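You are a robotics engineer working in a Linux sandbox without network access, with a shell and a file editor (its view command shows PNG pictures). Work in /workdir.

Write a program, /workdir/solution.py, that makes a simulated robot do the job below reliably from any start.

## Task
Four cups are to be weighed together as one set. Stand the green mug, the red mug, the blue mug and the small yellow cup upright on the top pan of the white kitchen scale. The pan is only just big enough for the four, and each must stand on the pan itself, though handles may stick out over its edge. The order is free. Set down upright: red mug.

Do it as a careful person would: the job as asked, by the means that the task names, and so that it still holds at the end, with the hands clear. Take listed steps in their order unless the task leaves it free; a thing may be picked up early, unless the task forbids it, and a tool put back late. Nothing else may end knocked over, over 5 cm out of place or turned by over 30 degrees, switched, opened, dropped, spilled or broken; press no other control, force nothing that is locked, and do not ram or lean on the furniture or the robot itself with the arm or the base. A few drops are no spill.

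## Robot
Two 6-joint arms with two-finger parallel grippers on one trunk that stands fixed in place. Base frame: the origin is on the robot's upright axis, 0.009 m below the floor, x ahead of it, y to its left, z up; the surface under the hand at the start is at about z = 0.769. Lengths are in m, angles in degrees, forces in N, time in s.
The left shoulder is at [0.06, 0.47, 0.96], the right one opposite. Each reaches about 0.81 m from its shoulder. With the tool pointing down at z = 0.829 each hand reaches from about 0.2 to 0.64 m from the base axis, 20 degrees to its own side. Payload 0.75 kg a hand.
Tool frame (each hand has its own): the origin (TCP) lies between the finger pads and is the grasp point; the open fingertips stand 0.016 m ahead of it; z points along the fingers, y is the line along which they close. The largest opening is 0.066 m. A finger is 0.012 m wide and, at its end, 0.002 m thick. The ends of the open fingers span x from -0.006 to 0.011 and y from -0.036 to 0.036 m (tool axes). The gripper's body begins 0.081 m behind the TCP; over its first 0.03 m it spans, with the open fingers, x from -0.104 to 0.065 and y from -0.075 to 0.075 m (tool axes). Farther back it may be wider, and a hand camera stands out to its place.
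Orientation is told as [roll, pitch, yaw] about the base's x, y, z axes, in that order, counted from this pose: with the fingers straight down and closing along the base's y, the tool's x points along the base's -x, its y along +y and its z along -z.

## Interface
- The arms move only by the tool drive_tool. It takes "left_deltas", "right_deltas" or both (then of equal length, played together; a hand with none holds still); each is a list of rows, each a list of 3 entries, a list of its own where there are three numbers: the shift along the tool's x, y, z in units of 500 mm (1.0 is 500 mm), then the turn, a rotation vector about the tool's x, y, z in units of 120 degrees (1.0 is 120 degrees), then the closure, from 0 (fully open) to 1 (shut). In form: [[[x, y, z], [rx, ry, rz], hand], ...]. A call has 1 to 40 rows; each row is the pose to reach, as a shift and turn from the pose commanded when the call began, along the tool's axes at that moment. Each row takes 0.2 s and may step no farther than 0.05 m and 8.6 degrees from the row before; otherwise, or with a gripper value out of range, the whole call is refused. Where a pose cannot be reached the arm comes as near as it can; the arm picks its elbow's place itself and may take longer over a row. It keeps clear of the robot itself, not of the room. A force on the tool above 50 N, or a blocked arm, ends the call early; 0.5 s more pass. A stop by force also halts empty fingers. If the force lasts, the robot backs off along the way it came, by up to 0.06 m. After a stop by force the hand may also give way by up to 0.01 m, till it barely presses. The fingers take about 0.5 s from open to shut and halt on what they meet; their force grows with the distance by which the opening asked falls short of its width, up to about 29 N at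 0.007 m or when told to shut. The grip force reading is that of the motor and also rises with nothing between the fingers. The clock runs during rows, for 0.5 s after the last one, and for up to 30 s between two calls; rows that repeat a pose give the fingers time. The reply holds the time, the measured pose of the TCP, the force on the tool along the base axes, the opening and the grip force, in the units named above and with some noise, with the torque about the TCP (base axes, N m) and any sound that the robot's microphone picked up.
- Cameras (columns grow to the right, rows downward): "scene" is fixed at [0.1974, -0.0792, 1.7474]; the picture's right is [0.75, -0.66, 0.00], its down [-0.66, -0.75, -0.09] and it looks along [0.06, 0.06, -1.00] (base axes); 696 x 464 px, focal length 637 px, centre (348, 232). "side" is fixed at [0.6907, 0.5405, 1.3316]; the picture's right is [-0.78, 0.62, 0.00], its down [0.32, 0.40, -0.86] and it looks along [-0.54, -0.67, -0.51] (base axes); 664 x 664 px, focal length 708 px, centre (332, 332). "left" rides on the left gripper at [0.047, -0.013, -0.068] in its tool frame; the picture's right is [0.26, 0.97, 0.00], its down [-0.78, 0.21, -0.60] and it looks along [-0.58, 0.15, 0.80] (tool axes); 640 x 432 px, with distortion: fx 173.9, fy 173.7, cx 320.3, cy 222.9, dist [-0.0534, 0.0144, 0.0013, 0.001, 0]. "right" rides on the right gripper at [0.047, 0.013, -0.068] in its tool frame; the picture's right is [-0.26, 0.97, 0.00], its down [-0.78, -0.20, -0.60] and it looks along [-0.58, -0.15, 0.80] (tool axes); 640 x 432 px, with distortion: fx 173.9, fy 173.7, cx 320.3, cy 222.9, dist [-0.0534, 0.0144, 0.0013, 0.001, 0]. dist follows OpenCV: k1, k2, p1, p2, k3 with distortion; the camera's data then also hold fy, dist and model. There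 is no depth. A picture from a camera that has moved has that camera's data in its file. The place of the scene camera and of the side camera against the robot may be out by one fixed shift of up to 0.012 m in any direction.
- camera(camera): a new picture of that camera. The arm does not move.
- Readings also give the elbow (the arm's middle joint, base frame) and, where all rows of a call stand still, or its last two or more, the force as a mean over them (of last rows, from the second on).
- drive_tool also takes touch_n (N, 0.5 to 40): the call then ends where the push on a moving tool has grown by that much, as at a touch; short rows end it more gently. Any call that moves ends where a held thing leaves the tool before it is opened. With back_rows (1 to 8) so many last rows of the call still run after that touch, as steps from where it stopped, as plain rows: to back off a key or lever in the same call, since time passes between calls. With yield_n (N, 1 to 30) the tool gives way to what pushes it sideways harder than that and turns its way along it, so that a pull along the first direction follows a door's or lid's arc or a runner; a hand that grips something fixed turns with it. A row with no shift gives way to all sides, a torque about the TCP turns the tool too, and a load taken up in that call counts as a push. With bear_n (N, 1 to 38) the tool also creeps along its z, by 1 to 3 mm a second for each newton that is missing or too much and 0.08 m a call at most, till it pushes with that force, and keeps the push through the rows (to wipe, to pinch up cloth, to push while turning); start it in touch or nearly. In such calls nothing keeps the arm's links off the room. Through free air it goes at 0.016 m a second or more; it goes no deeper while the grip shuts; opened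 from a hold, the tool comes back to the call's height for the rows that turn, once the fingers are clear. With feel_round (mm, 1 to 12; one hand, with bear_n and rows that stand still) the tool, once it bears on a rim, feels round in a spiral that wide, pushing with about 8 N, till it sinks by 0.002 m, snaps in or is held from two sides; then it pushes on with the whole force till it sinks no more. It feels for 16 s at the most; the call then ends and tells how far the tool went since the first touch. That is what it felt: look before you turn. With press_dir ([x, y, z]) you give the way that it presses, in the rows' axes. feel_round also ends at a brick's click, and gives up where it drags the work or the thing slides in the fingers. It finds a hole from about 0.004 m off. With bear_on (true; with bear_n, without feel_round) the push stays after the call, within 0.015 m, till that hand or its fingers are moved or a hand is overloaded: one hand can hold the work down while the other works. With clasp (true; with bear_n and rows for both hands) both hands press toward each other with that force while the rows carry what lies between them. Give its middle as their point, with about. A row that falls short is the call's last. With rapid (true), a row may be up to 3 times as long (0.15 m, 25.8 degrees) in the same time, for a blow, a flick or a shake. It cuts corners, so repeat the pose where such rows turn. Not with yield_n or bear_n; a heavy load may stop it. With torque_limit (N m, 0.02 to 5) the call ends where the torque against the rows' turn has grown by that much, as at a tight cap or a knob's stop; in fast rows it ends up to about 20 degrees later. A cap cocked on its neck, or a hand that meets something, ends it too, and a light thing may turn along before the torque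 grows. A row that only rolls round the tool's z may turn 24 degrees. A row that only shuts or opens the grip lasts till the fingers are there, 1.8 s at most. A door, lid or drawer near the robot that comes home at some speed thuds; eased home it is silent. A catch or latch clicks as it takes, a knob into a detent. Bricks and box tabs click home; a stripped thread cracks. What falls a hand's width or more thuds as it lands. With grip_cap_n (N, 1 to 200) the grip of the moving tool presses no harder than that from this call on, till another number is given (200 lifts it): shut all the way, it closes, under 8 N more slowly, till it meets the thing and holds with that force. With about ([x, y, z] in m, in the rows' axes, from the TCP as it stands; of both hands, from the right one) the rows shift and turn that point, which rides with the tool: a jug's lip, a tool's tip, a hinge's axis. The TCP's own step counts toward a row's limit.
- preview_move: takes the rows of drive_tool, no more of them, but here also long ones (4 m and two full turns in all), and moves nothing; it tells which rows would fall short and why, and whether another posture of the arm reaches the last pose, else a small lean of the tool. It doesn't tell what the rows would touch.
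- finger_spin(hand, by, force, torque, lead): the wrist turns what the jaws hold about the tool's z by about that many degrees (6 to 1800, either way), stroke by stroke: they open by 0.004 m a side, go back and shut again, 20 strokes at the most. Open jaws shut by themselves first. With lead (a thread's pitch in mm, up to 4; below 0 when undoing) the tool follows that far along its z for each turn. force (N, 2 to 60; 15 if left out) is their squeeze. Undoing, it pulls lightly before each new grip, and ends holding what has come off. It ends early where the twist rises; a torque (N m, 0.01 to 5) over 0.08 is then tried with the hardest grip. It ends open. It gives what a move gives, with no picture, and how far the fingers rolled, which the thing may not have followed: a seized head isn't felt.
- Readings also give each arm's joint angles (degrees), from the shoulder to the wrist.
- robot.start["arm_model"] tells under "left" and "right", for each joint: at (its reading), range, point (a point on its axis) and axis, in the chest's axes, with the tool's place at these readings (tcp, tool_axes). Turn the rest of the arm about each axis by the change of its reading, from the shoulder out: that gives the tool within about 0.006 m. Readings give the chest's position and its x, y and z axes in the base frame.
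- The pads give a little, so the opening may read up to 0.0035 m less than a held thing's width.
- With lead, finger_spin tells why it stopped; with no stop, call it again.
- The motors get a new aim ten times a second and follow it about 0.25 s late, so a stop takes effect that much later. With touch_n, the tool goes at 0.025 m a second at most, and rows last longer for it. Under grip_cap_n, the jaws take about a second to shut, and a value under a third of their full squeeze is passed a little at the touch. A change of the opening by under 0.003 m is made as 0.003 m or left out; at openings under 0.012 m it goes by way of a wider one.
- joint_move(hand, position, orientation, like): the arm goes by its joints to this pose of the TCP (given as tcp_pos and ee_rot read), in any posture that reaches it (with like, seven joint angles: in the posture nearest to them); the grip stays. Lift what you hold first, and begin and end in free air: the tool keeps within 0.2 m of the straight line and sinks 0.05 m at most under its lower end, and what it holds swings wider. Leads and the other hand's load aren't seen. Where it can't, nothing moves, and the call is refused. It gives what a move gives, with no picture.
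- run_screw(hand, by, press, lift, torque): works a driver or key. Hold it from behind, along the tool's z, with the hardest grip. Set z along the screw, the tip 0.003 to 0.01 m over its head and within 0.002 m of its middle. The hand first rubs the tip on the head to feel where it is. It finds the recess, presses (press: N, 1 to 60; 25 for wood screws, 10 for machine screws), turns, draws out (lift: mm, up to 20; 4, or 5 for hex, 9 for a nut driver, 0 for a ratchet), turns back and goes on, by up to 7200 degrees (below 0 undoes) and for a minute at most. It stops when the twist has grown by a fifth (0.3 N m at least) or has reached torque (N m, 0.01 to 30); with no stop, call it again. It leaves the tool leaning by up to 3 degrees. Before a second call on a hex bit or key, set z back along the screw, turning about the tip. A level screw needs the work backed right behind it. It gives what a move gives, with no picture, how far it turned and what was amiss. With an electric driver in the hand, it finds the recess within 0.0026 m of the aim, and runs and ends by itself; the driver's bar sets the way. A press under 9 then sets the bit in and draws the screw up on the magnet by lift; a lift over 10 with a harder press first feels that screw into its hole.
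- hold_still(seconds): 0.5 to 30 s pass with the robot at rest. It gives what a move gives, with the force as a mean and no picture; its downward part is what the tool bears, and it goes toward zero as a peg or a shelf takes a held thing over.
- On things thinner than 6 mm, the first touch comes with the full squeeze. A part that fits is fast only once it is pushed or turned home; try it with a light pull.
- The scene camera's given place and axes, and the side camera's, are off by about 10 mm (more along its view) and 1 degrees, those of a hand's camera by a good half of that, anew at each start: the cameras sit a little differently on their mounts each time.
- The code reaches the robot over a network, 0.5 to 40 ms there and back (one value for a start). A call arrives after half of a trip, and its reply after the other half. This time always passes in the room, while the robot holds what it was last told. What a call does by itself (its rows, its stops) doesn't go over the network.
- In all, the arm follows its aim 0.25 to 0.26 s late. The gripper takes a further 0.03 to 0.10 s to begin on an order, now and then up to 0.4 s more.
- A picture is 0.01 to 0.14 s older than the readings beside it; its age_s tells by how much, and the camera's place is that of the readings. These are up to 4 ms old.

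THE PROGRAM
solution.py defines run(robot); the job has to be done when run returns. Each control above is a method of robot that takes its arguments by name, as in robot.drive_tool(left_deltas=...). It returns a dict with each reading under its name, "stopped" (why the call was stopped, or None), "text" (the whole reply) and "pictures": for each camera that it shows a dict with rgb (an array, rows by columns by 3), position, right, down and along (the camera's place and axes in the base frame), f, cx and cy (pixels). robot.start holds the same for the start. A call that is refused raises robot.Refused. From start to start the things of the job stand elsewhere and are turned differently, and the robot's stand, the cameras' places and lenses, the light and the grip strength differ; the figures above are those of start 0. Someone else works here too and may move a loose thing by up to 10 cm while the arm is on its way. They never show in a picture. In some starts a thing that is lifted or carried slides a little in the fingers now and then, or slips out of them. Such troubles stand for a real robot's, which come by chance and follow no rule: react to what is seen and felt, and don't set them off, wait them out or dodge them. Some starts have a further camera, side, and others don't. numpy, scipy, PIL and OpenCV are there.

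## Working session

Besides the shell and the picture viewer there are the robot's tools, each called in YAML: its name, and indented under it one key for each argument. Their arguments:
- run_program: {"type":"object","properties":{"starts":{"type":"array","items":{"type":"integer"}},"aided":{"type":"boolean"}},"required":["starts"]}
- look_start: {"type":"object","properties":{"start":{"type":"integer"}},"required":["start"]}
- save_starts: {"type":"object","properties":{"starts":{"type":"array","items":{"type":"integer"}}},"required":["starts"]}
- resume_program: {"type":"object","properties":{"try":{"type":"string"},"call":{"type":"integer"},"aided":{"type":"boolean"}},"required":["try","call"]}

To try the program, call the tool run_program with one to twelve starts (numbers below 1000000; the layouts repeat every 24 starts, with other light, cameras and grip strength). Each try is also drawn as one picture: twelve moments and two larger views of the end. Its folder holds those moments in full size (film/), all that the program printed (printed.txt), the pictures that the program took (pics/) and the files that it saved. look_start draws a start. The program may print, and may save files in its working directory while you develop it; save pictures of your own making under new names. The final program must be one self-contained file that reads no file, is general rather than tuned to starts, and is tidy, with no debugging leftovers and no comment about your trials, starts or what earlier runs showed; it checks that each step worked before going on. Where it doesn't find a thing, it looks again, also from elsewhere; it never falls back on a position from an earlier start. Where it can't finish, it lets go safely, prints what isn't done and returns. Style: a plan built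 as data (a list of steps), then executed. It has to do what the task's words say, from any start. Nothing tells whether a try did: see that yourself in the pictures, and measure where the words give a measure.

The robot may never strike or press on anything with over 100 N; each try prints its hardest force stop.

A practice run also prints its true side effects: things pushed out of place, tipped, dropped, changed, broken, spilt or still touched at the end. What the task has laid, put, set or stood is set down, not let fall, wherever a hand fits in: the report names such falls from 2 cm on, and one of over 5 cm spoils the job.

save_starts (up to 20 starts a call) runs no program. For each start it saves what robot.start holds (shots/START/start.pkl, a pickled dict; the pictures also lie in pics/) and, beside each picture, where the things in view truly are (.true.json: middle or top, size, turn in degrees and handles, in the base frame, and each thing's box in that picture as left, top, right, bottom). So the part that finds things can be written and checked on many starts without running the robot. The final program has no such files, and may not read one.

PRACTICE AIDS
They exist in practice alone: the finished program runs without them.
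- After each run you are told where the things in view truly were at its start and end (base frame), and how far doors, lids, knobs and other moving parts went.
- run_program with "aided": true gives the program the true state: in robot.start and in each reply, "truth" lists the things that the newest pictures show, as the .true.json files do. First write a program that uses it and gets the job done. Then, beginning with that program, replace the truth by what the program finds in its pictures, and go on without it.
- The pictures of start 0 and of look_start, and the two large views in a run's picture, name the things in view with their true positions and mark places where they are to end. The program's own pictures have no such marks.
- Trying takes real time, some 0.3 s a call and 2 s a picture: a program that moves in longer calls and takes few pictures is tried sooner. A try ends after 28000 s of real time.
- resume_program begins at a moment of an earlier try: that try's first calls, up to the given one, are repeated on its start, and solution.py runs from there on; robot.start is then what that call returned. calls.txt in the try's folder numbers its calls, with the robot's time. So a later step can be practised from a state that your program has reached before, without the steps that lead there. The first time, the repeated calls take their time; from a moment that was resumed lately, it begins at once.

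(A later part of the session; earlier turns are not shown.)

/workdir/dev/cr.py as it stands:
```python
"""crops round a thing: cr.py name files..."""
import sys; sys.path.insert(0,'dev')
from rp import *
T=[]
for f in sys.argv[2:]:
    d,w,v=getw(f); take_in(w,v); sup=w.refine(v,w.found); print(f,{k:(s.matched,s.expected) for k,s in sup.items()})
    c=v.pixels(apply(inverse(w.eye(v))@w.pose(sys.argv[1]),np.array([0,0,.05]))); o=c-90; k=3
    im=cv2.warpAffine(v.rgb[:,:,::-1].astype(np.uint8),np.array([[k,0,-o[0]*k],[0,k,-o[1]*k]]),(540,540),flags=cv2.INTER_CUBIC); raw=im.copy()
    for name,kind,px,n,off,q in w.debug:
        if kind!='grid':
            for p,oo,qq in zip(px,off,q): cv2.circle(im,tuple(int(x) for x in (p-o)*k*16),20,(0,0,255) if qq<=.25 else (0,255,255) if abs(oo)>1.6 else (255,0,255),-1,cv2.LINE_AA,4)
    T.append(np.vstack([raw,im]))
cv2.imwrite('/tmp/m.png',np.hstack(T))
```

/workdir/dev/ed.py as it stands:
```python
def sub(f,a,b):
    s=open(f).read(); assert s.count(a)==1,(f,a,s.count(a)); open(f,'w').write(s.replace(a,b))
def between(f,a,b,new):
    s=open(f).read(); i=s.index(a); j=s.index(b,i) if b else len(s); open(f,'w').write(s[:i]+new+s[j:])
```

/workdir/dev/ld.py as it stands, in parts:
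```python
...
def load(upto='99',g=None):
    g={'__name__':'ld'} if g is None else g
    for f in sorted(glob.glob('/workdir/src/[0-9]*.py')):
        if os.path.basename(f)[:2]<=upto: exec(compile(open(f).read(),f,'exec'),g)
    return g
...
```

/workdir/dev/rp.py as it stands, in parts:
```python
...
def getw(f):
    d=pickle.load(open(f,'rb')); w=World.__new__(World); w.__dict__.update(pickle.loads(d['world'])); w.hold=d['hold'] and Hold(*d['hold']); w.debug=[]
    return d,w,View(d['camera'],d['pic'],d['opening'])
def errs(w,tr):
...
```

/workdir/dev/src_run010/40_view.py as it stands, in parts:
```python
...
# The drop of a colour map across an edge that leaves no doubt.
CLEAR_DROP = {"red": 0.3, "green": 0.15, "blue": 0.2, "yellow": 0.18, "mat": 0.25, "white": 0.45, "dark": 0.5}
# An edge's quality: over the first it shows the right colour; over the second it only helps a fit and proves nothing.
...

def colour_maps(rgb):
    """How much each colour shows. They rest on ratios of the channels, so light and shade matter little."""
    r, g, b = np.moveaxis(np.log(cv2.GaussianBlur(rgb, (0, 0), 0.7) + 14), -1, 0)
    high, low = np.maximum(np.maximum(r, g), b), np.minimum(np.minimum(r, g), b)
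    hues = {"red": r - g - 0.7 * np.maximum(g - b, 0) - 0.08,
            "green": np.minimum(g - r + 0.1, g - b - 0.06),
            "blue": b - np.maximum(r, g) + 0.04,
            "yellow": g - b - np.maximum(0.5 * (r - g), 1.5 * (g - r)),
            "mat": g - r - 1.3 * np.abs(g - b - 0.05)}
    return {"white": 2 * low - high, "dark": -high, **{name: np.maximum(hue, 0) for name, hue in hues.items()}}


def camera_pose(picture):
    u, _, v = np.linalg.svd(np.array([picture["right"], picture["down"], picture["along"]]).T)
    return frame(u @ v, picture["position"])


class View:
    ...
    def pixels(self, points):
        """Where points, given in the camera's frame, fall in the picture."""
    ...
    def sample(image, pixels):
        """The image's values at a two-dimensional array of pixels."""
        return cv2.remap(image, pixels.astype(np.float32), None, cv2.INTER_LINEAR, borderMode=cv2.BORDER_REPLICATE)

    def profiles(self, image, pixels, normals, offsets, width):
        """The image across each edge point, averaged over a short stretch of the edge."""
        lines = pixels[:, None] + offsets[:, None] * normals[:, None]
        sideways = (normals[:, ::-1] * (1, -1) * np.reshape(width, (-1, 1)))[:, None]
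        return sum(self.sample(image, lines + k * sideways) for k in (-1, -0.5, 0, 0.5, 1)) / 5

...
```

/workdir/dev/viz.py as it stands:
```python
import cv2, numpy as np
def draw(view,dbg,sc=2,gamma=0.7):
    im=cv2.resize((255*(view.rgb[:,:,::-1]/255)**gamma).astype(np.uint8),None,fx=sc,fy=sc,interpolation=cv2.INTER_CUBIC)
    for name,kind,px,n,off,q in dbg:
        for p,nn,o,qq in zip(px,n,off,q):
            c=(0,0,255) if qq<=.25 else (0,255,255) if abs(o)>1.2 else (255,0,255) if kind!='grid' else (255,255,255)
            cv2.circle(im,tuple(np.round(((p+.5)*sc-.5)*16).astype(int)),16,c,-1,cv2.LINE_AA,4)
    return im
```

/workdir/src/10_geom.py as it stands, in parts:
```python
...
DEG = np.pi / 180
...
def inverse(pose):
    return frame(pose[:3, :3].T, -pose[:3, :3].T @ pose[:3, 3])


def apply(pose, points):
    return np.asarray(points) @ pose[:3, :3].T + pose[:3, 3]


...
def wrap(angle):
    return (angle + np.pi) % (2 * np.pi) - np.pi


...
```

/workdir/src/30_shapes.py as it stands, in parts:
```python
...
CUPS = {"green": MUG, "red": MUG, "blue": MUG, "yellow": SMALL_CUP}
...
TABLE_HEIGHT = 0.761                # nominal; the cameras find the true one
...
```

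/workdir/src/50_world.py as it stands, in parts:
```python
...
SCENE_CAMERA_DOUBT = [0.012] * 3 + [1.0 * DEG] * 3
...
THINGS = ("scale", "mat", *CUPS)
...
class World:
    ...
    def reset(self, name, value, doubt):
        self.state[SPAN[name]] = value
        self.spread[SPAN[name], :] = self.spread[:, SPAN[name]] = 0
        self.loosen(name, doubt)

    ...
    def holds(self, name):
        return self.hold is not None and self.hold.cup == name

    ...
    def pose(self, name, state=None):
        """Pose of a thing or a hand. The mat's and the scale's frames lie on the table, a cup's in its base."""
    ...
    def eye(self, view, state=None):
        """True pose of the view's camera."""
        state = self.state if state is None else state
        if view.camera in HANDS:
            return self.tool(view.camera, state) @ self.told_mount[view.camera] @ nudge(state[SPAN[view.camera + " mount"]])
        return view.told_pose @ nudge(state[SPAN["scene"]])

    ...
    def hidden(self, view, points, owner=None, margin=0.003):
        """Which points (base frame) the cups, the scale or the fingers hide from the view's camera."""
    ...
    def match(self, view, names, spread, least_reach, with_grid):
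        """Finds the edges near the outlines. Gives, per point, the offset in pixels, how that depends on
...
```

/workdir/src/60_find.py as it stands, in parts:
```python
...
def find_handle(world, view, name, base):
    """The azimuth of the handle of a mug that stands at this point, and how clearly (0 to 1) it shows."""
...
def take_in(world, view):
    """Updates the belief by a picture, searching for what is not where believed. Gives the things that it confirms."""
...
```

View /tmp/m.png

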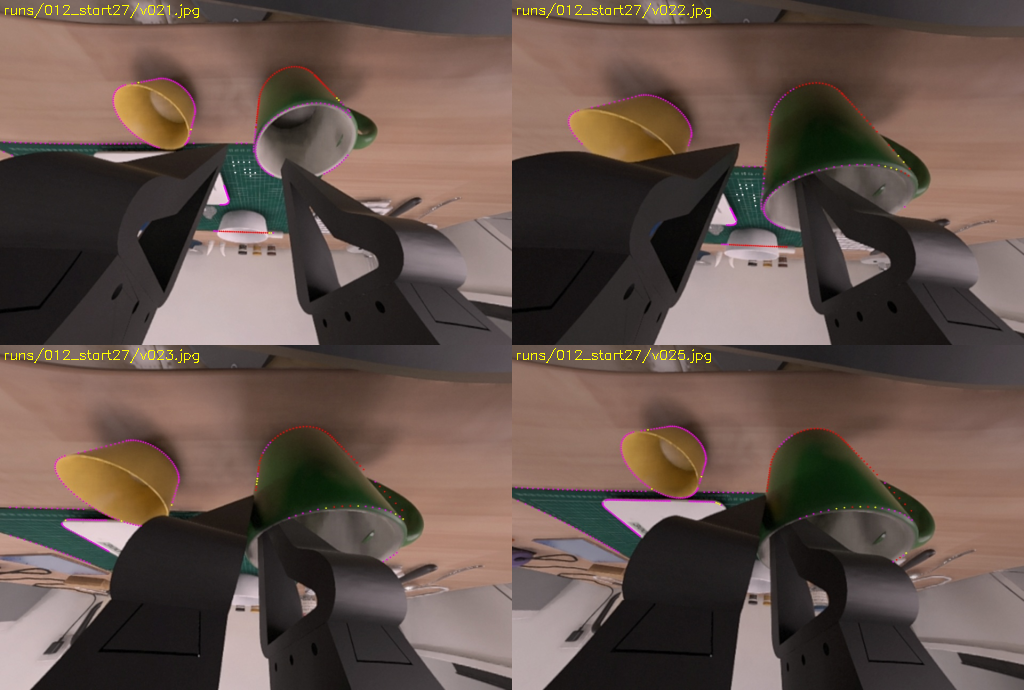

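```bash
cd /workdir && export OMP_NUM_THREADS=1; cat dev/rp.py dev/rs.py; python dev/cr.py green runs/012_start27/v0{25,40,44}.pkl
```

```text
"""replay logged looks: rp.py 'runs/008*' [-v]"""
import sys; sys.path.insert(0,'dev')
from ld import *
from viz import draw
load('60',globals())
np.set_printoptions(linewidth=200,precision=1,suppress=True)
def getw(f):
    d=pickle.load(open(f,'rb')); w=World.__new__(World); w.__dict__.update(pickle.loads(d['world'])); w.hold=d['hold'] and Hold(*d['hold']); w.debug=[]
    return d,w,View(d['camera'],d['pic'],d['opening'])
def errs(w,tr):
    sc=[t for t in tr if t['name']=='kitchen scale pan']; out={}
    if not sc or 'scale' not in w.found: return out
    for c in CUPS:
        nm={'yellow':'weighing cup','blue':'rinsing mug'}.get(c,'mug'); rel=[]
        if c not in w.found: continue
        for t in tr:
            if t['name']==nm:
                a=np.radians(t['yaw']); p=np.array(t['centre'][:2])-(0.018*np.array([np.cos(a),np.sin(a)]) if 'mug' in nm else 0)
                rel.append((np.append(rot_z(-np.radians(sc[0]['yaw']))[:2,:2]@(p-sc[0]['top'][:2]),t['foot_top_z'][0]-sc[0]['top'][2]),t))
        P=inverse(w.pose('scale'))@w.pose(c); me=apply(P,CUPS[c].height/2*UP)-[0,.018,.021]; me[2]=P[2,3]-.021-CUPS[c].base_radius*.9*np.sin(tilt_of(P))
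        if rel:
            p,t=min(rel,key=lambda r:np.linalg.norm(r[0]-me)); out[c]=(1e3*(me-p),tilt_of(P)/DEG-t['tilt'])
    return out
def one(f):
    d,w,v=getw(f); t=time.time(); conf=take_in(w,v); miss=w.missing; t=time.time()-t
    w2=w.save(); sup=w.refine(v,w.found); res={}
    for name,kind,px,n,off,q in w.debug:
        g=(q>.25)&(abs(off)<2.5)
        if name in CUPS and g.sum()>5: res.setdefault((name,kind),[]).append(off[g].mean())
    w.restore(w2)
    return f,d['camera'],w.hold and w.hold.cup,conf,miss,{k:(s.matched,s.expected) for k,s in sup.items()},errs(w,d['truth']),t,res
if __name__=='__main__':
    from multiprocessing import Pool
    fs=sorted(glob.glob(sys.argv[1]+'/v*.pkl'))
    R=Pool(2).map(one,fs,8); pickle.dump(R,open('/tmp/rp.pkl','wb'))
    print(len(R),'looks; mean time',round(np.mean([r[7] for r in R]),2))
    for c in CUPS:
        E=np.array([[*r[6][c][0],r[6][c][1],r[5][c][0]/r[5][c][1]*100] for r in R if r[2]==c and r[1]!='scene' and c in r[6] and c in r[3]])
        print(c,len(E),'mean',E.mean(0),'sd',E.std(0),'max',abs(E).max(0),'min support',E[:,4].min().round())
    for r in R:
        bad={c:(e[0].round(1).tolist(),round(e[1],1)) for c,e in r[6].items() if c==r[2] and r[1]!='scene' and (abs(e[0]).max()>5 or abs(e[1])>3)}
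        if bad or (r[4]-{'mat'} and '-m' in sys.argv): print(r[0][5:],r[1],'held',r[2],'miss',{k:r[5].get(k) for k in r[4]},bad)
    if '-r' in sys.argv:
        res={}
        for r in R:
            if r[1]!='scene' and r[2]:
                for k,v in r[8].items():
                    if k[0]==r[2]: res.setdefault(k,[]).extend(v)
        for k,v in sorted(res.items()): print(k,len(v),round(np.mean(v),2),round(np.std(v),2))
"""sequential replay of the held stretches: rs.py 'runs/010*' [python statement to patch]"""
import sys; sys.path.insert(0,'dev')
from rp import *
if len(sys.argv)>2: exec(sys.argv[2])
def stretches(run):
    fs=sorted(glob.glob(run+'/v*.pkl')); H=[pickle.load(open(f,'rb'))['hold'] for f in fs]; out=[]
    for i,h in enumerate(H):
        if h and not H[i-1]:
            j=i
            while j<len(H) and H[j]: j+=1
            out.append(fs[i:j])
    return out
def seq(fs):
    out=[]; w=None
    for f in fs:
        d,w0,v=getw(f)
        if v.camera=='scene': continue
        if w is None: w=w0
        else:
            for h in HANDS: w.arm_moved(h,w0.read_joints[h])
        conf=take_in(w,v); c=w.hold.cup
        eye=apply(inverse(w.pose(c)),w.eye(v)[:3,3]); sh=CUPS[c]; radial=spokes(around(90)); normal = radial * np.cos(sh.taper) - UP * np.sin(sh.taper)
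        fr=(unit(eye - sh.radius_at(sh.height / 2) * radial - sh.height / 2 * UP) * normal).sum(1).max()
        e=errs(w,d['truth']).get(c)
        w2=w.save(); sup=w.refine(v,w.found).get(c,Support()); w.restore(w2)
        out.append((f,c,c in conf,fr,e,sup.share,sup.expected))
    return out
if __name__=='__main__':
    from multiprocessing import Pool
    S=[s for r in sorted(sum((glob.glob(p) for p in sys.argv[1].split(',')),[])) for s in stretches(r)]
    R=Pool(2).map(seq,S,1); pickle.dump(R,open('/tmp/rs.pkl','wb'))
    for c in CUPS:
        E=np.array([[*r[4][0],r[4][1]] for s in R for r in s if r[1]==c and r[4] and r[2]])
        if len(E): print(c,len(E),'unconfirmed',sum(not r[2] for s in R for r in s if r[1]==c),'mean',E.mean(0),'sd',E.std(0),'max',abs(E).max(0))
    for s in R:
        E=np.array([[*r[4][0],r[4][1]] for r in s if r[4]])
        if len(E) and (abs(E).max()>3 or not all(r[2] for r in s)) or '-a' in sys.argv: print(s[0][0][5:],s[0][1],f'fr {s[0][3]:.2f}',abs(E).max(0),'sup',' '.join(f'{r[5]:.1f}' for r in s))
runs/012_start27/v025.pkl {'mat': (67, 67), 'yellow': (107, 110), 'scale': (92, 96), 'green': (20, 39)}
runs/012_start27/v040.pkl {'mat': (70, 70), 'yellow': (107, 110), 'scale': (94, 94), 'green': (31, 65)}
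runs/012_start27/v044.pkl {'yellow': (75, 85), 'red': (70, 72), 'green': (64, 69), 'mat': (111, 112), 'scale': (77, 79)}
```

View /tmp/m.png

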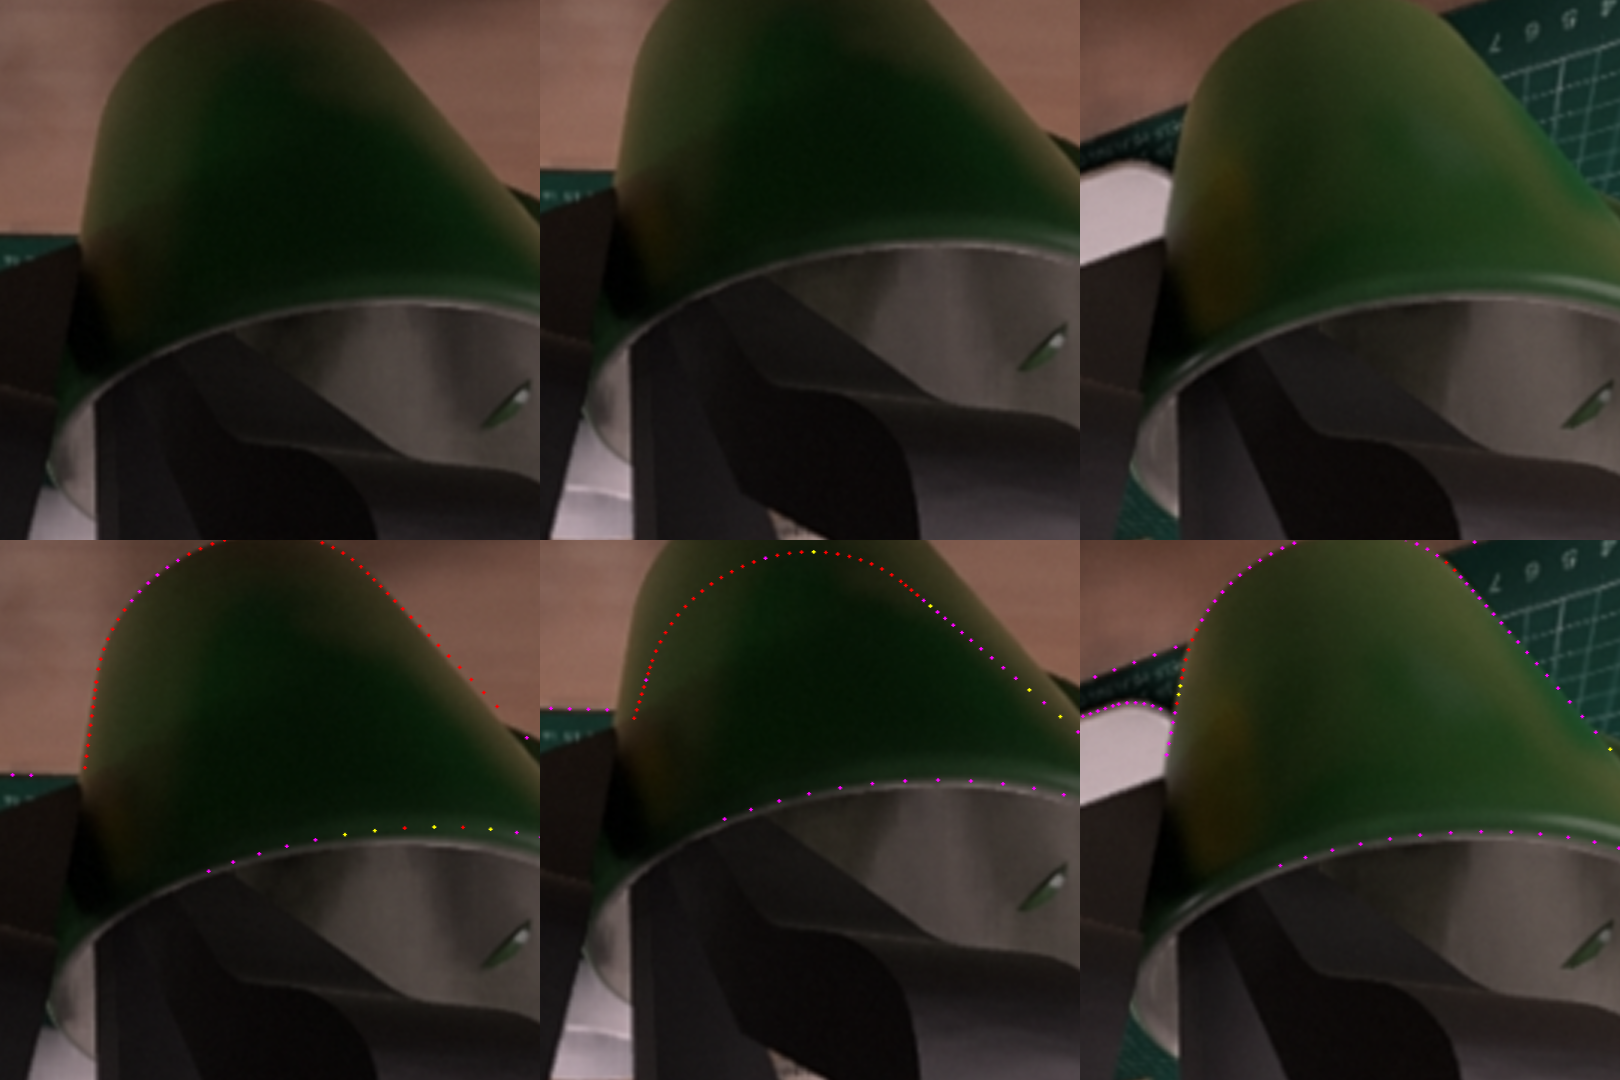

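```bash
cd /workdir && export OMP_NUM_THREADS=1; cat dev/ld.py; cat > dev/wb.py <<'E'
import sys; sys.path.insert(0,'dev')
from rp import *
np.set_printoptions(precision=2)
def cast(rgb):
    L=np.log(cv2.GaussianBlur(rgb,(0,0),1.5)[::3,::3].reshape(-1,3)+14)
    k=(np.ptp(L,axis=1)<.2)&(L.min(1)>np.log(70))&(L.max(1)<np.log(260))
    return np.median(L[k]-L[k,1:2],0)[[0,2]],k.mean()
for run in sorted(glob.glob('runs/01*')):
    out={}
    for f in sorted(glob.glob(run+'/v*.pkl'))[::2]:
        d,w,v=getw(f)
        if 'scale' not in w.found: continue
        P=apply(w.pose('scale'),np.array([(x,y,.021) for x in np.linspace(-.07,.07,8) for y in np.linspace(-.04,.09,8)]))
        P=P[~w.hidden(v,P)]; px=v.pixels(apply(inverse(w.eye(v)),P)); px=px[v.holds(px)]
        if len(px)<20: continue
        c=np.median(v.sample(v.rgb,px[None])[0],0); L=np.log(c+14); e,k=cast(v.rgb)
        out.setdefault(d['camera'],[]).append([L[0]-L[1],L[2]-L[1],*e,k])
    print(run[5:],' | '.join(f"{k[0]} {np.mean(a,0)[:4]} sd{np.std(a,0)[2:4]}" for k,a in sorted(out.items()) if k!='scene'), np.mean(out['scene'],0)[2:4])
E
python dev/wb.py
```

```text
import glob, pickle, json, os, sys, time
def load(upto='99',g=None):
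    g={'__name__':'ld'} if g is None else g
    for f in sorted(glob.glob('/workdir/src/[0-9]*.py')):
        if os.path.basename(f)[:2]<=upto: exec(compile(open(f).read(),f,'exec'),g)
    return g
def truth(s):
    th={}
    for f in glob.glob(f'/workdir/shots/{s}/pics/*.true.json'):
        for t in json.load(open(f))['things']: th[(t['name'],tuple(t.get('centre',t.get('top'))))]=t
    return list(th.values())
def layout(tr):
    """true places from a truth list (red/green told apart by side of the scale, at the start)"""
    import numpy as np
    out={}
    for t in tr:
        n=t['name']
        if n=='kitchen scale pan':
            a=np.radians(t['yaw']); out['scale']=np.array([t['top'][0]+0.018*np.sin(a),t['top'][1]-0.018*np.cos(a),a]); out['table']=t['top'][2]-0.021
    for t in tr:
        n=t['name']
        if n=='kitchen scale': out['scale']=np.array([*t['centre'][:2],np.radians(t['yaw'])])
    sc=out['scale']; c,s=np.cos(sc[2]),np.sin(sc[2])
    out['mat']=np.array([sc[0]+.135*c-.01*s,sc[1]+.135*s+.01*c,sc[2]])
    for t in tr:
        n=t['name']
        if n=='weighing cup': out['yellow']=np.array([*t['centre'][:2],0.])
        if 'mug' in n:
            a=np.radians(t['yaw']); p=np.array(t['centre'][:2])-0.018*np.array([np.cos(a),np.sin(a)])
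            k='blue' if n!='mug' else 'green' if (p-sc[:2])@[-s,c]>0 else 'red'
            out[k]=np.array([*p,a])
    return out
010_start10 l [0.05 0.07 0.06 0.05] sd[0. 0.] | r [-0.    0.01  0.    0.01] sd[0. 0.] [-0.05 -0.06]
010_start11 l [ 0.04 -0.03  0.03 -0.03] sd[0.   0.01] [ 0.05 -0.08]
010_start12 l [ 0.08 -0.01  0.09 -0.02] sd[0.01 0.  ] | r [ 0.05 -0.    0.05 -0.02] sd[0.   0.01] [ 0.02 -0.07]
010_start13 l [ 0.04 -0.06  0.04 -0.05] sd[0. 0.] | r [ 0.04 -0.04  0.05 -0.04] sd[0. 0.] [ 0.08 -0.04]
010_start14 l [ 0.   -0.04  0.   -0.05] sd[0.   0.01] | r [-0.06  0.01 -0.04 -0.03] sd[0.   0.01] [0.06 0.06]
010_start15 l [ 0.09 -0.06  0.09 -0.07] sd[0. 0.] [ 0.09 -0.05]
010_start16 l [-0.07 -0.04 -0.06 -0.06] sd[0.01 0.01] | r [ 0.05 -0.02  0.05 -0.03] sd[0. 0.] [0.08 0.  ]
010_start17 l [ 0.08 -0.07  0.09 -0.08] sd[0. 0.] | r [ 0.06 -0.1   0.05 -0.1 ] sd[0.   0.01] [ 0.04 -0.07]
010_start18 l [-0.   -0.01 -0.   -0.09] sd[0.01 0.  ] | r [ 0.03  0.01  0.06 -0.02] sd[0.   0.01] [ 0.04 -0.08]
010_start19 r [-0.06 -0.03 -0.06 -0.03] sd[0. 0.] [0.06 0.05]
010_start20 l [-0.02 -0.13 -0.   -0.13] sd[0.01 0.01] [0.04 0.01]
010_start9 r [0.09 0.04 0.09 0.04] sd[0. 0.] [-0.02  0.04]
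011_start21 l [ 0.03 -0.1   0.01 -0.12] sd[0.01 0.  ] [ 0.07 -0.09]
011_start22 r [-0.03 -0.04 -0.02 -0.04] sd[0.   0.01] [ 0.05 -0.06]
011_start23 l [-0.   -0.01  0.01 -0.02] sd[0.01 0.  ] | r [ 0.05 -0.01  0.04 -0.  ] sd[0. 0.] [-0.05 -0.02]
011_start24 l [-0.11 -0.05 -0.11 -0.08] sd[0.01 0.02] | r [ 0.03 -0.01  0.04 -0.04] sd[0.   0.01] [ 0.04 -0.06]
011_start26 l [0.09 0.   0.09 0.01] sd[0. 0.] | r [ 0.02 -0.01  0.03 -0.01] sd[0. 0.] [0.01 0.04]
011_start28 l [ 0.02 -0.02  0.03 -0.06] sd[0.01 0.01] | r [-0.34 -0.21  0.01 -0.11] sd[0.01 0.01] [ 0.02 -0.02]
011_start30 l [-0.01 -0.12  0.01 -0.13] sd[0. 0.] [ 0.03 -0.02]
011_start35 l [ 0.02 -0.03  0.02 -0.02] sd[0.   0.01] | r [-0.06 -0.02 -0.05 -0.02] sd[0. 0.] [-0.04  0.01]
011_start40 l [ 0.02 -0.02  0.03 -0.03] sd[0.01 0.  ] | r [0.06 0.05 0.06 0.04] sd[0.01 0.  ] [ 0.01 -0.04]
011_start44 l [-0.02 -0.01 -0.02 -0.02] sd[0.01 0.01] [-0.   -0.06]Traceback (most recent call last):
  File "/workdir/dev/wb.py", line 18, in <module>
    print(run[5:],' | '.join(f"{k[0]} {np.mean(a,0)[:4]} sd{np.std(a,0)[2:4]}" for k,a in sorted(out.items()) if k!='scene'), np.mean(out['scene'],0)[2:4])
                                                                                                                                      ~~~^^^^^^^^^
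KeyError: 'scene'
```

```bash
cd /workdir && export OMP_NUM_THREADS=1; cat > dev/es.py <<'E'
"""edge samples: inside/outside colours at the cups' outlines, white balanced"""
import sys; sys.path.insert(0,'dev')
from rp import *
def bal(rgb):
    L=np.log(cv2.GaussianBlur(rgb,(0,0),.7)+14); S=L[::3,::3].reshape(-1,3)
    k=(np.ptp(S,axis=1)<.2)&(S.min(1)>np.log(70))&(S.max(1)<np.log(260))
    c=np.median(S[k]-S[k,1:2],0)
    return np.log(cv2.GaussianBlur(rgb,(0,0),.7)*np.exp(-1.1*c).astype(np.float32)+14),L
def one(f):
    d,w,v=getw(f); conf=take_in(w,v); e=errs(w,d['truth']); w.debug=[]; w.match(v,w.found,0*w.spread,3,False)
    B,L=bal(v.rgb); out=[]
    for name,kind,px,n,off,q in w.debug:
        if kind in CUPS and name in conf and name in e and abs(e[name][0]).max()<4:
            o=np.arange(-6,7)/2
            p=px+n*np.where((abs(off)<1.6)&(q>.1),off,0)[:,None]
            out.append((kind,d['camera']=='scene',w.holds(name),v.profiles(B,p,n,o,1.5),v.profiles(L,p,n,o,1.5),f))
    rng=np.random.default_rng(0); px=rng.uniform(8,v.size-8,(300,2)); 
    return out
if __name__=='__main__':
    from multiprocessing import Pool
    fs=[f for f in sorted(glob.glob('runs/01*/v*.pkl')) if '011_start28' not in f][::3]
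    R=sum(Pool(2).map(one,fs,8),[]); pickle.dump(R,open('/tmp/es.pkl','wb')); print(len(fs),len(R))
E
time python dev/es.py
cat > /tmp/pl.py <<'E'
import pickle,numpy as np,cv2
R=pickle.load(open('/tmp/es.pkl','rb')); T=[]
for c in ('green','red','blue','yellow'):
    im=np.full((500,500,3),255,np.uint8)
    for k in np.arange(-1,1.01,.2): 
        p=int(250+k*250); col=(0,0,0) if abs(k)<.01 else (220,220,220); cv2.line(im,(p,0),(p,500),col); cv2.line(im,(0,p),(500,p),col)
    P=np.vstack([r[3] for r in R if r[0]==c and not (r[1] and r[2])])
    for idx,col in ((10,(255,120,0)),(2,(0,0,255))):
        u=P[:,idx,0]-P[:,idx,1]; v=P[:,idx,2]-P[:,idx,1]
        x=np.clip((250+u*250).astype(int),0,499); y=np.clip((250-v*250).astype(int),0,499); im[y,x]=col
    cv2.putText(im,c+' x=r-g y=b-g',(5,15),0,.5,(0,0,0)); T.append(im)
cv2.imwrite('/tmp/m.png',np.vstack([np.hstack(T[:2]),np.hstack(T[2:])]))
E
python /tmp/pl.py
```

```text
657 4542
real	3m41.484s
user	7m8.849s
sys	0m6.284s
```

View /tmp/m.png

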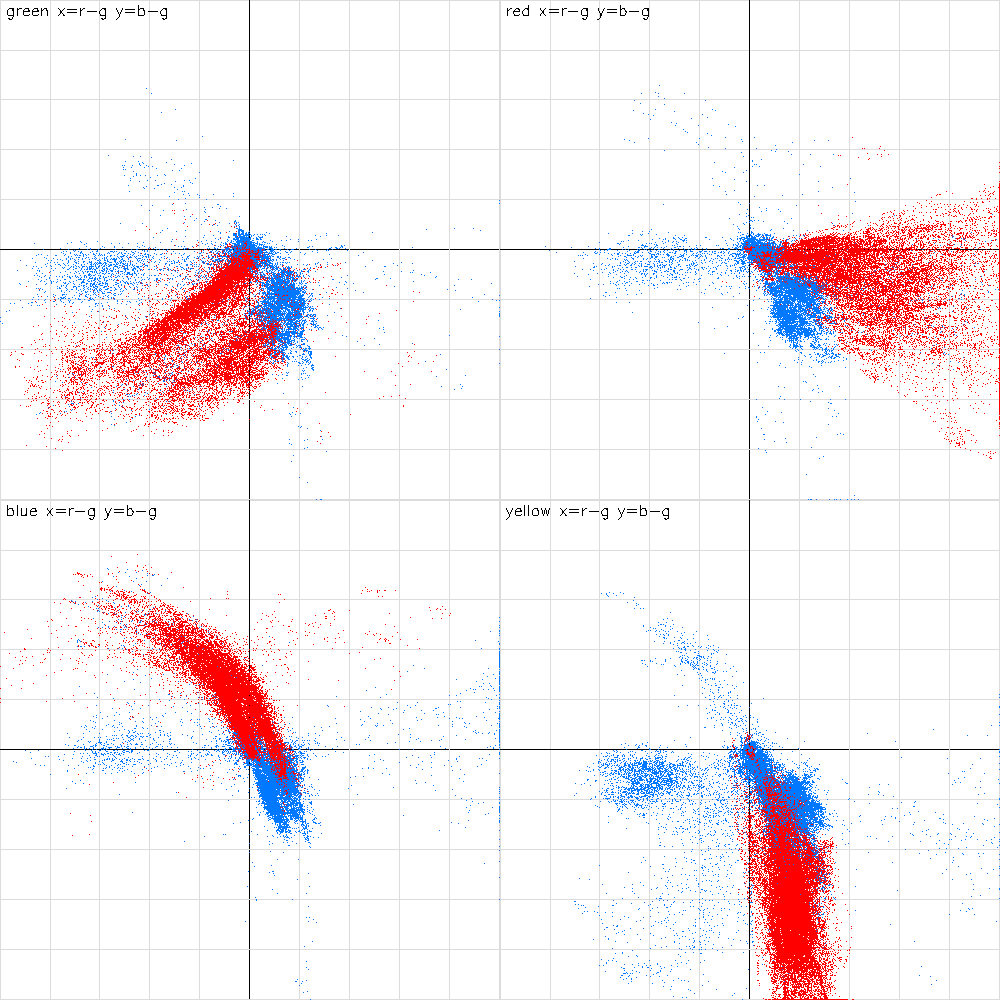

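```bash
cd /workdir && export OMP_NUM_THREADS=1; cat > /tmp/ev.py <<'E'
import pickle,numpy as np
np.set_printoptions(precision=2,suppress=True,linewidth=200)
R=pickle.load(open('/tmp/es.pkl','rb')); mx,mn=np.maximum,np.minimum
def ev(c,f,drop,floor,wb):
    S={}
    for r in R:
        if r[0]!=c or r[1]: continue
        P=r[3 if wb else 4]; h=mx(f(P[...,0],P[...,1],P[...,2]),floor); col=np.exp(r[4])
        sharp=np.linalg.norm(col[:,4]-col[:,8],axis=1)*1.15
        q=np.clip((h[:,[0,2,4]].max(1)-h[:,[8,10]].min(1))/drop,0,1)*sharp/(sharp+12)
        S.setdefault(r[5],[]).append(q)
    a=np.array([(np.concatenate(v)>.25).mean() for v in S.values() if len(np.concatenate(v))>25])
    return np.percentile(a,[0,1,3,10,25,50])
V={'green':[('old',lambda r,g,b:mn(g-r+.1,g-b-.06),.15,0,0),('wb',lambda r,g,b:mn(g-r+.1,g-b-.03),.15,0,1),('wb floor',lambda r,g,b:mn(g-r+.08,g-b-.03),.15,-.1,1),
 ('olive',lambda r,g,b:mn(g-r+.5*mn(g-b,.4),g-b-.03),.15,0,1),('olive floor',lambda r,g,b:mn(g-r+.5*mn(g-b,.4)-.03,g-b-.03),.15,-.1,1),('olive2 floor',lambda r,g,b:mn(g-r+.4*mn(g-b,.5)-.03,g-b-.03),.15,-.1,1),('olive2 floor.15',lambda r,g,b:mn(g-r+.4*mn(g-b,.5)-.03,g-b-.03),.15,-.15,1)],
 'blue':[('old',lambda r,g,b:b-mx(r,g)+.04,.2,0,0),('wb',lambda r,g,b:b-mx(r,g),.2,0,1),('wb floor',lambda r,g,b:b-mx(r,g),.2,-.1,1),('wb floor.15',lambda r,g,b:b-mx(r,g),.2,-.15,1),('half floor',lambda r,g,b:b-g-.5*mx(r-g,0),.2,-.1,1),('half floor.15',lambda r,g,b:b-g-.5*mx(r-g,0),.2,-.15,1),('half floor.15 d.15',lambda r,g,b:b-g-.5*mx(r-g,0),.15,-.15,1),('c floor.15 d.15',lambda r,g,b:b-g-mx(r-g-.15,0),.15,-.15,1)],
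 'red':[('old',lambda r,g,b:r-g-.7*mx(g-b,0)-.08,.3,0,0),('wb',lambda r,g,b:r-g-.7*mx(g-b,0)-.08,.3,0,1),('wb floor',lambda r,g,b:r-g-.7*mx(g-b,0)-.08,.3,-.1,1)],
 'yellow':[('old',lambda r,g,b:g-b-mx(.5*(r-g),1.5*(g-r)),.18,0,0),('wb',lambda r,g,b:g-b-mx(.5*(r-g),1.5*(g-r)),.18,0,1),('wb floor',lambda r,g,b:g-b-mx(.5*(r-g),1.5*(g-r)),.18,-.1,1)]}
for c in V:
    for n,*a in V[c]: print(c,n.ljust(20),ev(c,*a))
E
python /tmp/ev.py
```

```text
green old                  [0.15 0.28 0.44 0.65 0.81 0.97]
green wb                   [0.31 0.36 0.49 0.65 0.86 0.98]
green wb floor             [0.33 0.41 0.62 0.74 0.93 1.  ]
green olive                [0.26 0.43 0.53 0.69 0.9  0.98]
green olive floor          [0.26 0.48 0.59 0.81 0.94 1.  ]
green olive2 floor         [0.26 0.47 0.59 0.78 0.94 1.  ]
green olive2 floor.15      [0.26 0.47 0.59 0.8  0.94 1.  ]
blue old                  [0.21 0.35 0.44 0.56 0.79 0.97]
blue wb                   [0.34 0.43 0.47 0.61 0.79 0.97]
blue wb floor             [0.41 0.48 0.56 0.7  0.87 0.98]
blue wb floor.15          [0.41 0.52 0.61 0.73 0.9  0.98]
blue half floor           [0.41 0.52 0.59 0.74 0.91 0.98]
blue half floor.15        [0.41 0.55 0.61 0.75 0.94 0.99]
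blue half floor.15 d.15   [0.48 0.58 0.67 0.8  0.95 1.  ]
blue c floor.15 d.15      [0.48 0.58 0.64 0.81 0.95 1.  ]
red old                  [0.16 0.35 0.5  0.67 0.92 1.  ]
red wb                   [0.3  0.35 0.48 0.74 0.92 1.  ]
red wb floor             [0.35 0.47 0.62 0.9  0.95 1.  ]
yellow old                  [0.55 0.67 0.72 0.86 0.97 1.  ]
yellow wb                   [0.59 0.68 0.72 0.85 0.98 1.  ]
yellow wb floor             [0.59 0.68 0.75 0.86 0.98 1.  ]
```

```bash
cd /workdir && export OMP_NUM_THREADS=1; cp -r src dev/src_run012; cat dev/ed.py; for f in dev/b?.py; do echo "# $f"; cat $f; done | head -90
```

```text
def sub(f,a,b):
    s=open(f).read(); assert s.count(a)==1,(f,a,s.count(a)); open(f,'w').write(s.replace(a,b))
def between(f,a,b,new):
    s=open(f).read(); i=s.index(a); j=s.index(b,i) if b else len(s); open(f,'w').write(s[:i]+new+s[j:])
# dev/b1.py
import sys; sys.path.insert(0,'dev')
from ld import *
load('60',globals())
np.set_printoptions(linewidth=200,precision=1,suppress=True)
def getw(f):
    d=pickle.load(open(f,'rb')); w=World.__new__(World); w.__dict__.update(pickle.loads(d['world'])); w.hold=d['hold'] and Hold(*d['hold']); w.debug=[]
    return d,w,View(d['camera'],d['pic'],d['opening'])
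if __name__=='__main__':
  R=sys.argv[1]
  for n in map(int,sys.argv[2:]):
    d,w,v=getw(f'{R}/v{n:03d}.pkl')
    T=w.tool(d['camera'])
    print(n,'tool',1e3*T[:3,3],'x',T[:3,0]*100,'y',T[:3,1]*100,'op',d['opening'])
    for t in d['truth']:
        if 'mug' in t['name'] or 'cup' in t['name']:
            a=np.radians(t['yaw']); p=np.array(t['centre'][:2])-(0.018*np.array([np.cos(a),np.sin(a)]) if 'mug' in t['name'] else 0)
            if np.linalg.norm(p-T[:2,3])<.08: print('   ',t['name'],1e3*p,t['yaw'],t['tilt'],t['foot_top_z'])
# dev/b2.py
import sys; sys.path.insert(0,'dev')
from ld import *
from viz import draw
load('60',globals())
np.set_printoptions(linewidth=200,precision=1,suppress=True)
M=[]
for s in range(40):
    st=pickle.load(open(f'shots/{s}/start.pkl','rb')); line=f'{s:2d} '
    for h in HANDS:
        w=World(st); v=View(h,st['pictures'][h]); b=w.save(); fits=[]
        t=time.time()
        for dz in (0,-.007,.007,-.014,.014,-.021,.021):
            w.restore(b); g=np.zeros(len(w.state)); g[SPAN[h+' mount']][2]=dz
            sup=w.refine(v,set(),g); fits.append((sup[h].matched,dz,w[h+' mount'].copy(),w.debug))
        best=max(fits,key=lambda f:f[0]); M.append(best[2])
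        line+=f"{[f[0] for f in fits]} {best[2]*[1e3,1e3,1e3,57,57,57]}".ljust(72)
        cv2.imwrite(f'/tmp/f_{s}_{h}.jpg',draw(v,best[3],1))
    print(line,round(time.time()-t,1))
M=np.array(M)*[1e3,1e3,1e3,57,57,57]; print(M[::2].mean(0),M[1::2].mean(0),M.std(0))
# dev/b3.py
import re,glob,sys,numpy as np
np.set_printoptions(precision=1,suppress=True,linewidth=200)
D={}
for f in sorted(glob.glob(sys.argv[1]+'/trace.txt')):
    cup=act=None; per={}
    for l in open(f):
        w=l.split()
        if w and w[0] in('approach','grip','lift','carry','set_down','release'): act,cup=w[0],w[1]
        m=re.search(r'v\d+ [lr] .*tilt=(\S+) sc=\[(.*?)\] true=\[(.*?)\] (\d+)',l)
        if m and act=='set_down':
            e=np.array(m[2].split(),float)-np.array(m[3].split(),float); per.setdefault(cup,[]).append(e); last=(cup,np.array(m[2].split(),float)[2],np.array(m[3].split(),float)[2])
    print(f.split('/')[1],{k[0]:(np.mean(v,0).round(1).tolist(),len(v)) for k,v in per.items()})
    for k,v in per.items(): D.setdefault(k,[]).append(np.mean(v,0))
for k,v in D.items(): print(k,np.mean(v,0),np.std(v,0))
```

```bash
cd /workdir && export OMP_NUM_THREADS=1; python - <<'E'
import sys; sys.path.insert(0,'dev')
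from ed import *
between('src/40_view.py','def colour_maps','def camera_pose','''def white_balanced(rgb):
    """The picture less the colour cast that its nearly grey parts show."""
    levels = np.log(cv2.GaussianBlur(rgb, (0, 0), 1.5)[::3, ::3].reshape(-1, 3) + 14)
    grey = levels[(np.ptp(levels, axis=1) < 0.2) & (levels.min(1) > np.log(70)) & (levels.max(1) < np.log(260))]
    return rgb * np.exp(np.median(grey[:, 1:2] - grey, 0)) if len(grey) > 100 else rgb


def colour_maps(rgb):
    """How much each colour shows. They rest on ratios of the channels, so light and shade matter little.
    A mug's edge mirrors the table and is only tinged with its colour, so the mugs' maps go on below zero."""
    r, g, b = np.moveaxis(np.log(cv2.GaussianBlur(white_balanced(rgb), (0, 0), 0.7) + 14), -1, 0)
    high, low = np.maximum(np.maximum(r, g), b), np.minimum(np.minimum(r, g), b)
    return {"red": np.maximum(r - g - 0.7 * np.maximum(g - b, 0) - 0.08, -0.1),
            "green": np.maximum(np.minimum(g - r + 0.5 * np.minimum(g - b, 0.4), g - b) - 0.03, -0.1),
            "blue": np.maximum(b - g - 0.5 * np.maximum(r - g, 0), -0.15),
            "yellow": np.maximum(g - b - np.maximum(0.5 * (r - g), 1.5 * (g - r)), 0),
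            "mat": np.maximum(g - r - 1.3 * np.abs(g - b - 0.03), 0),
            "white": 2 * low - high, "dark": -high}


''')
sub('src/40_view.py','"blue": 0.2,','"blue": 0.17,')
E
cat > dev/fs.py <<'E'
"""fresh finds in the logged survey views, and handles in all views: fs.py globs"""
import sys; sys.path.insert(0,'dev')
from rp import *
if len(sys.argv)>2: exec(sys.argv[2])
def tyaw(w,tr,c):
    nm={'blue':'rinsing mug'}.get(c,'mug'); best=(.03,None)
    for t in tr:
        if t['name']==nm:
            a=np.radians(t['yaw']); p=np.array(t['centre'][:2])-0.018*np.array([np.cos(a),np.sin(a)]); dd=np.linalg.norm(p-w.pose(c)[:2,3])
            if dd<best[0]+(.03 if best[1] is None else 0): best=(dd,a)
    return best[1]
def one(f):
    d,w,v=getw(f)
    if w.hold: return
    w.found=set(); w.reset('table',[TABLE_HEIGHT],.012); w.reset('scene',0,SCENE_CAMERA_DOUBT)
    conf=take_in(w,v); e=errs(w,d['truth']); H={}
    for c in conf&{'red','green','blue'}:
        y,cl=find_handle(w,v,c,w.pose(c)[:3,3]); ty=tyaw(w,d['truth'],c)
        H[c]=(round(float(cl),2),None if ty is None else round(float(wrap(y-ty)/DEG)))
    return f,set(THINGS)-conf,{c:x[0].round().tolist() for c,x in e.items() if abs(x[0]).max()>6},H
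if __name__=='__main__':
    from multiprocessing import Pool
    fs=[]
    for run in sorted(sum((glob.glob(p) for p in sys.argv[1].split(',')),[])):
        if '011_start28' in run: continue
        fs+=[f"{run}/v{int(l.split()[0][1:]):03d}.pkl" for l in open(run+'/trace.txt') if l.startswith('  v') and l.split()[1]=='s' and 'held' not in l]
    R=[r for r in Pool(2).map(one,fs,4) if r]; print(len(R))
    for f,miss,e,H in R:
        H2={c:h for c,h in H.items() if h[0]<.5 or h[1] is None or abs(h[1])>8}
        if miss or e or H2: print(f[5:],miss or '',e or '',H2 or '')
    print(np.percentile([h[0] for r in R for h in r[3].values()],[0,2,5,10,50])*100)
E
time python dev/fs.py 'runs/01*'
```

```text
183
010_start10/v054.pkl {'red'}  
010_start10/v070.pkl {'red', 'scale'}  {'green': (0.49, 5)}
010_start10/v071.pkl {'red', 'scale'}  {'green': (0.49, 5)}
010_start11/v049.pkl {'red'}  
010_start11/v065.pkl {'scale'}  {'green': (0.36, 3)}
010_start11/v066.pkl {'scale'}  {'green': (0.36, -6)}
010_start12/v001.pkl   {'green': (0.42, 0)}
010_start12/v019.pkl   {'green': (0.46, 3)}
010_start12/v034.pkl {'scale'}  {'green': (0.47, -9)}
010_start12/v049.pkl {'scale'}  {'green': (0.46, 3)}
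010_start12/v065.pkl {'scale'}  {'green': (0.44, 3)}
010_start12/v066.pkl {'scale'}  {'green': (0.46, -9)}
010_start13/v051.pkl   {'green': (0.49, 6)}
010_start13/v064.pkl {'mat', 'green', 'scale'}  
010_start13/v065.pkl {'mat', 'green', 'scale'}  
010_start14/v037.pkl {'scale'}  {'green': (0.34, -6)}
010_start14/v048.pkl {'scale'}  {'green': (0.36, -6)}
010_start14/v061.pkl {'scale', 'blue'}  {'green': (0.36, -6)}
010_start14/v074.pkl {'scale'}  {'green': (0.35, -6)}
010_start14/v075.pkl {'scale'}  {'green': (0.34, -6)}
010_start14/v088.pkl {'scale'}  {'green': (0.34, -6)}
010_start14/v089.pkl {'scale'}  {'green': (0.35, -6)}
010_start15/v021.pkl {'green'}  
010_start15/v037.pkl {'green', 'blue'}  
010_start16/v015.pkl   {'blue': (0.48, -1)}
010_start16/v019.pkl   {'blue': (0.47, -1)}
010_start16/v033.pkl {'scale'}  {'blue': (0.44, -1)}
010_start16/v048.pkl {'red', 'scale'}  {'blue': (0.44, -1)}
010_start16/v062.pkl {'scale'}  {'green': (0.4, 4), 'blue': (0.45, -1)}
010_start16/v063.pkl {'scale'}  {'green': (0.4, 4), 'blue': (0.45, -1)}
010_start17/v034.pkl   {'green': (0.39, -8)}
010_start17/v048.pkl {'scale'}  {'green': (0.38, -11), 'blue': (0.46, 4)}
010_start17/v062.pkl {'scale'}  {'green': (0.36, 4), 'blue': (0.46, 4)}
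010_start17/v063.pkl {'scale'}  {'green': (0.37, -11), 'blue': (0.46, 4)}
010_start18/v001.pkl {'green'}  
010_start18/v013.pkl {'green'}  
010_start18/v030.pkl   {'green': (0.43, 7)}
010_start18/v048.pkl {'scale'}  {'green': (0.46, 7)}
010_start18/v061.pkl {'scale'}  {'green': (0.43, 7)}
010_start18/v076.pkl {'scale'}  {'green': (0.46, -5)}
010_start18/v077.pkl {'scale'}  {'green': (0.44, 7)}
010_start19/v016.pkl {'mat', 'scale'}  
010_start19/v019.pkl {'mat', 'scale'}  
010_start19/v034.pkl {'mat', 'scale'}  {'green': (0.0, 10)}
010_start19/v047.pkl {'mat', 'scale'}  {'green': (0.0, 13)}
010_start19/v060.pkl {'mat', 'scale'}  {'green': (0.07, 160)}
010_start19/v061.pkl {'mat', 'scale'}  {'green': (0.08, 160)}
010_start20/v028.pkl   {'green': (0.49, -77)}
010_start20/v041.pkl   {'green': (0.55, -86)}
010_start20/v055.pkl {'scale'}  {'green': (0.5, -86)}
010_start20/v071.pkl   {'green': (0.54, -86)}
010_start20/v072.pkl   {'green': (0.56, -86)}
010_start9/v031.pkl   {'green': (0.48, 1)}
010_start9/v034.pkl   {'green': (0.47, 1)}
010_start9/v048.pkl {'scale'}  {'green': (0.46, 1), 'blue': (0.45, -5)}
010_start9/v066.pkl {'scale'}  {'green': (0.47, 1), 'blue': (0.45, -5)}
010_start9/v067.pkl {'scale'}  {'green': (0.46, 1), 'blue': (0.45, -5)}
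011_start21/v032.pkl {'scale'}  
011_start21/v046.pkl {'scale', 'blue'}  
011_start21/v059.pkl {'scale'}  
011_start22/v046.pkl {'mat', 'scale'}  
011_start22/v061.pkl {'mat', 'scale'}  
011_start22/v075.pkl {'mat', 'scale'}  
011_start23/v016.pkl   {'green': (0.42, -8)}
011_start23/v031.pkl {'scale'}  {'green': (0.44, -8), 'blue': (0.53, 9)}
011_start23/v044.pkl {'scale'}  {'green': (0.43, -8), 'blue': (0.53, 9)}
011_start23/v045.pkl {'scale'}  {'green': (0.43, -8), 'blue': (0.53, 9)}
011_start23/v058.pkl {'scale'}  {'green': (0.43, -8), 'blue': (0.53, 9)}
011_start23/v074.pkl {'scale'}  {'green': (0.43, -8), 'blue': (0.52, 9)}
011_start24/v032.pkl {'scale'}  
011_start24/v066.pkl {'scale'}  {'green': (0.39, 2), 'blue': (0.49, 3)}
011_start26/v037.pkl {'scale'}  
011_start26/v052.pkl {'scale'}  
011_start26/v067.pkl {'scale'}  {'green': (0.46, 1)}
011_start30/v037.pkl {'scale'}  
011_start30/v053.pkl {'scale'}  
011_start30/v069.pkl {'scale'}  
011_start35/v046.pkl {'red', 'scale'}  
011_start35/v060.pkl {'scale'}  {'green': (0.43, -8)}
011_start40/v001.pkl   {'red': (0.46, -1)}
011_start40/v005.pkl   {'red': (0.48, -1)}
011_start40/v019.pkl  {'green': [-57.0, 118.0, 0.0], 'red': [-592.0, 144.0, 0.0], 'blue': [-501.0, 163.0, -18.0], 'yellow': [-207.0, 273.0, 0.0]} {'red': (0.45, -1), 'blue': (0.42, 11)}
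011_start40/v034.pkl  {'green': [-419.0, 75.0, -18.0], 'red': [-789.0, 303.0, -21.0], 'blue': [-501.0, 163.0, -18.0], 'yellow': [-208.0, 273.0, 0.0]} {'red': (0.48, -1), 'green': (0.37, -11), 'blue': (0.43, 11)}
011_start40/v048.pkl  {'green': [-333.0, 160.0, -18.0], 'red': [-418.0, 250.0, -18.0], 'blue': [-501.0, 162.0, -18.0], 'yellow': [-208.0, 273.0, 0.0]} {'green': (0.38, -11), 'blue': (0.43, 11)}
011_start40/v061.pkl  {'green': [-333.0, 160.0, -18.0], 'red': [-418.0, 249.0, -18.0], 'blue': [-501.0, 162.0, -18.0], 'yellow': [-336.0, 159.0, -18.0]} {'red': (0.47, 0), 'green': (0.36, -11), 'blue': (0.43, 11)}
011_start44/v016.pkl   {'green': (0.25, 5)}
011_start44/v033.pkl {'scale'}  {'green': (0.25, -4)}
011_start44/v047.pkl {'scale'}  {'green': (0.25, -4)}
011_start44/v064.pkl {'scale'}  {'green': (0.25, -4)}
011_start45/v030.pkl {'scale'}  {'green': (0.32, -9)}
011_start45/v044.pkl {'scale'}  {'green': (0.32, -9)}
011_start45/v057.pkl {'scale'}  {'green': (0.31, -9)}
011_start47/v016.pkl   {'green': (0.41, -8)}
011_start47/v029.pkl {'scale'}  {'green': (0.38, -8), 'blue': (0.51, 10)}
011_start47/v042.pkl {'scale'}  {'green': (0.36, -8), 'blue': (0.51, 10)}
011_start47/v058.pkl {'scale'}  {'green': (0.36, -8), 'blue': (0.49, 10)}
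012_start25/v016.pkl   {'green': (0.42, 4)}
012_start25/v031.pkl {'scale'}  {'green': (0.41, -2)}
012_start25/v046.pkl {'scale'}  {'green': (0.41, -2)}
012_start25/v059.pkl {'scale'}  {'green': (0.42, -2)}
012_start27/v005.pkl {'red'}  
012_start27/v018.pkl {'red'}  
012_start27/v034.pkl {'red'}  
012_start27/v053.pkl {'red', 'scale'}  {'green': (0.47, -5)}
012_start27/v068.pkl {'red'}  
012_start27/v082.pkl {'red'}  
012_start27/v095.pkl {'scale'}  
012_start28/v045.pkl   {'green': (0.4, 7)}
012_start28/v059.pkl   {'green': (0.37, -2)}
012_start28/v070.pkl   {'green': (0.38, -5)}
012_start28/v083.pkl {'scale'}  {'green': (0.38, -5)}
012_start28/v098.pkl {'scale'}  {'green': (0.4, -5)}
012_start29/v030.pkl {'scale'}  {'red': (0.48, -3)}
012_start29/v044.pkl {'scale'}  {'red': (0.49, -3)}
012_start29/v058.pkl {'scale'}  {'red': (0.49, -3)}
012_start31/v001.pkl {'green'}  
012_start31/v016.pkl {'green', 'blue'}  
012_start31/v030.pkl {'green', 'blue'}  
012_start31/v047.pkl {'scale', 'blue'}  {'green': (0.41, 4)}
012_start31/v060.pkl {'scale'}  {'green': (0.41, 4)}
012_start4/v035.pkl {'scale'}  {'green': (0.37, -34)}
012_start4/v048.pkl {'scale'}  {'green': (0.32, 5)}
012_start4/v061.pkl {'scale'}  {'green': (0.37, -31)}
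[ 0. 32. 37. 43. 64.]
real	8m5.175s
user	15m9.552s
sys	0m49.855s
```

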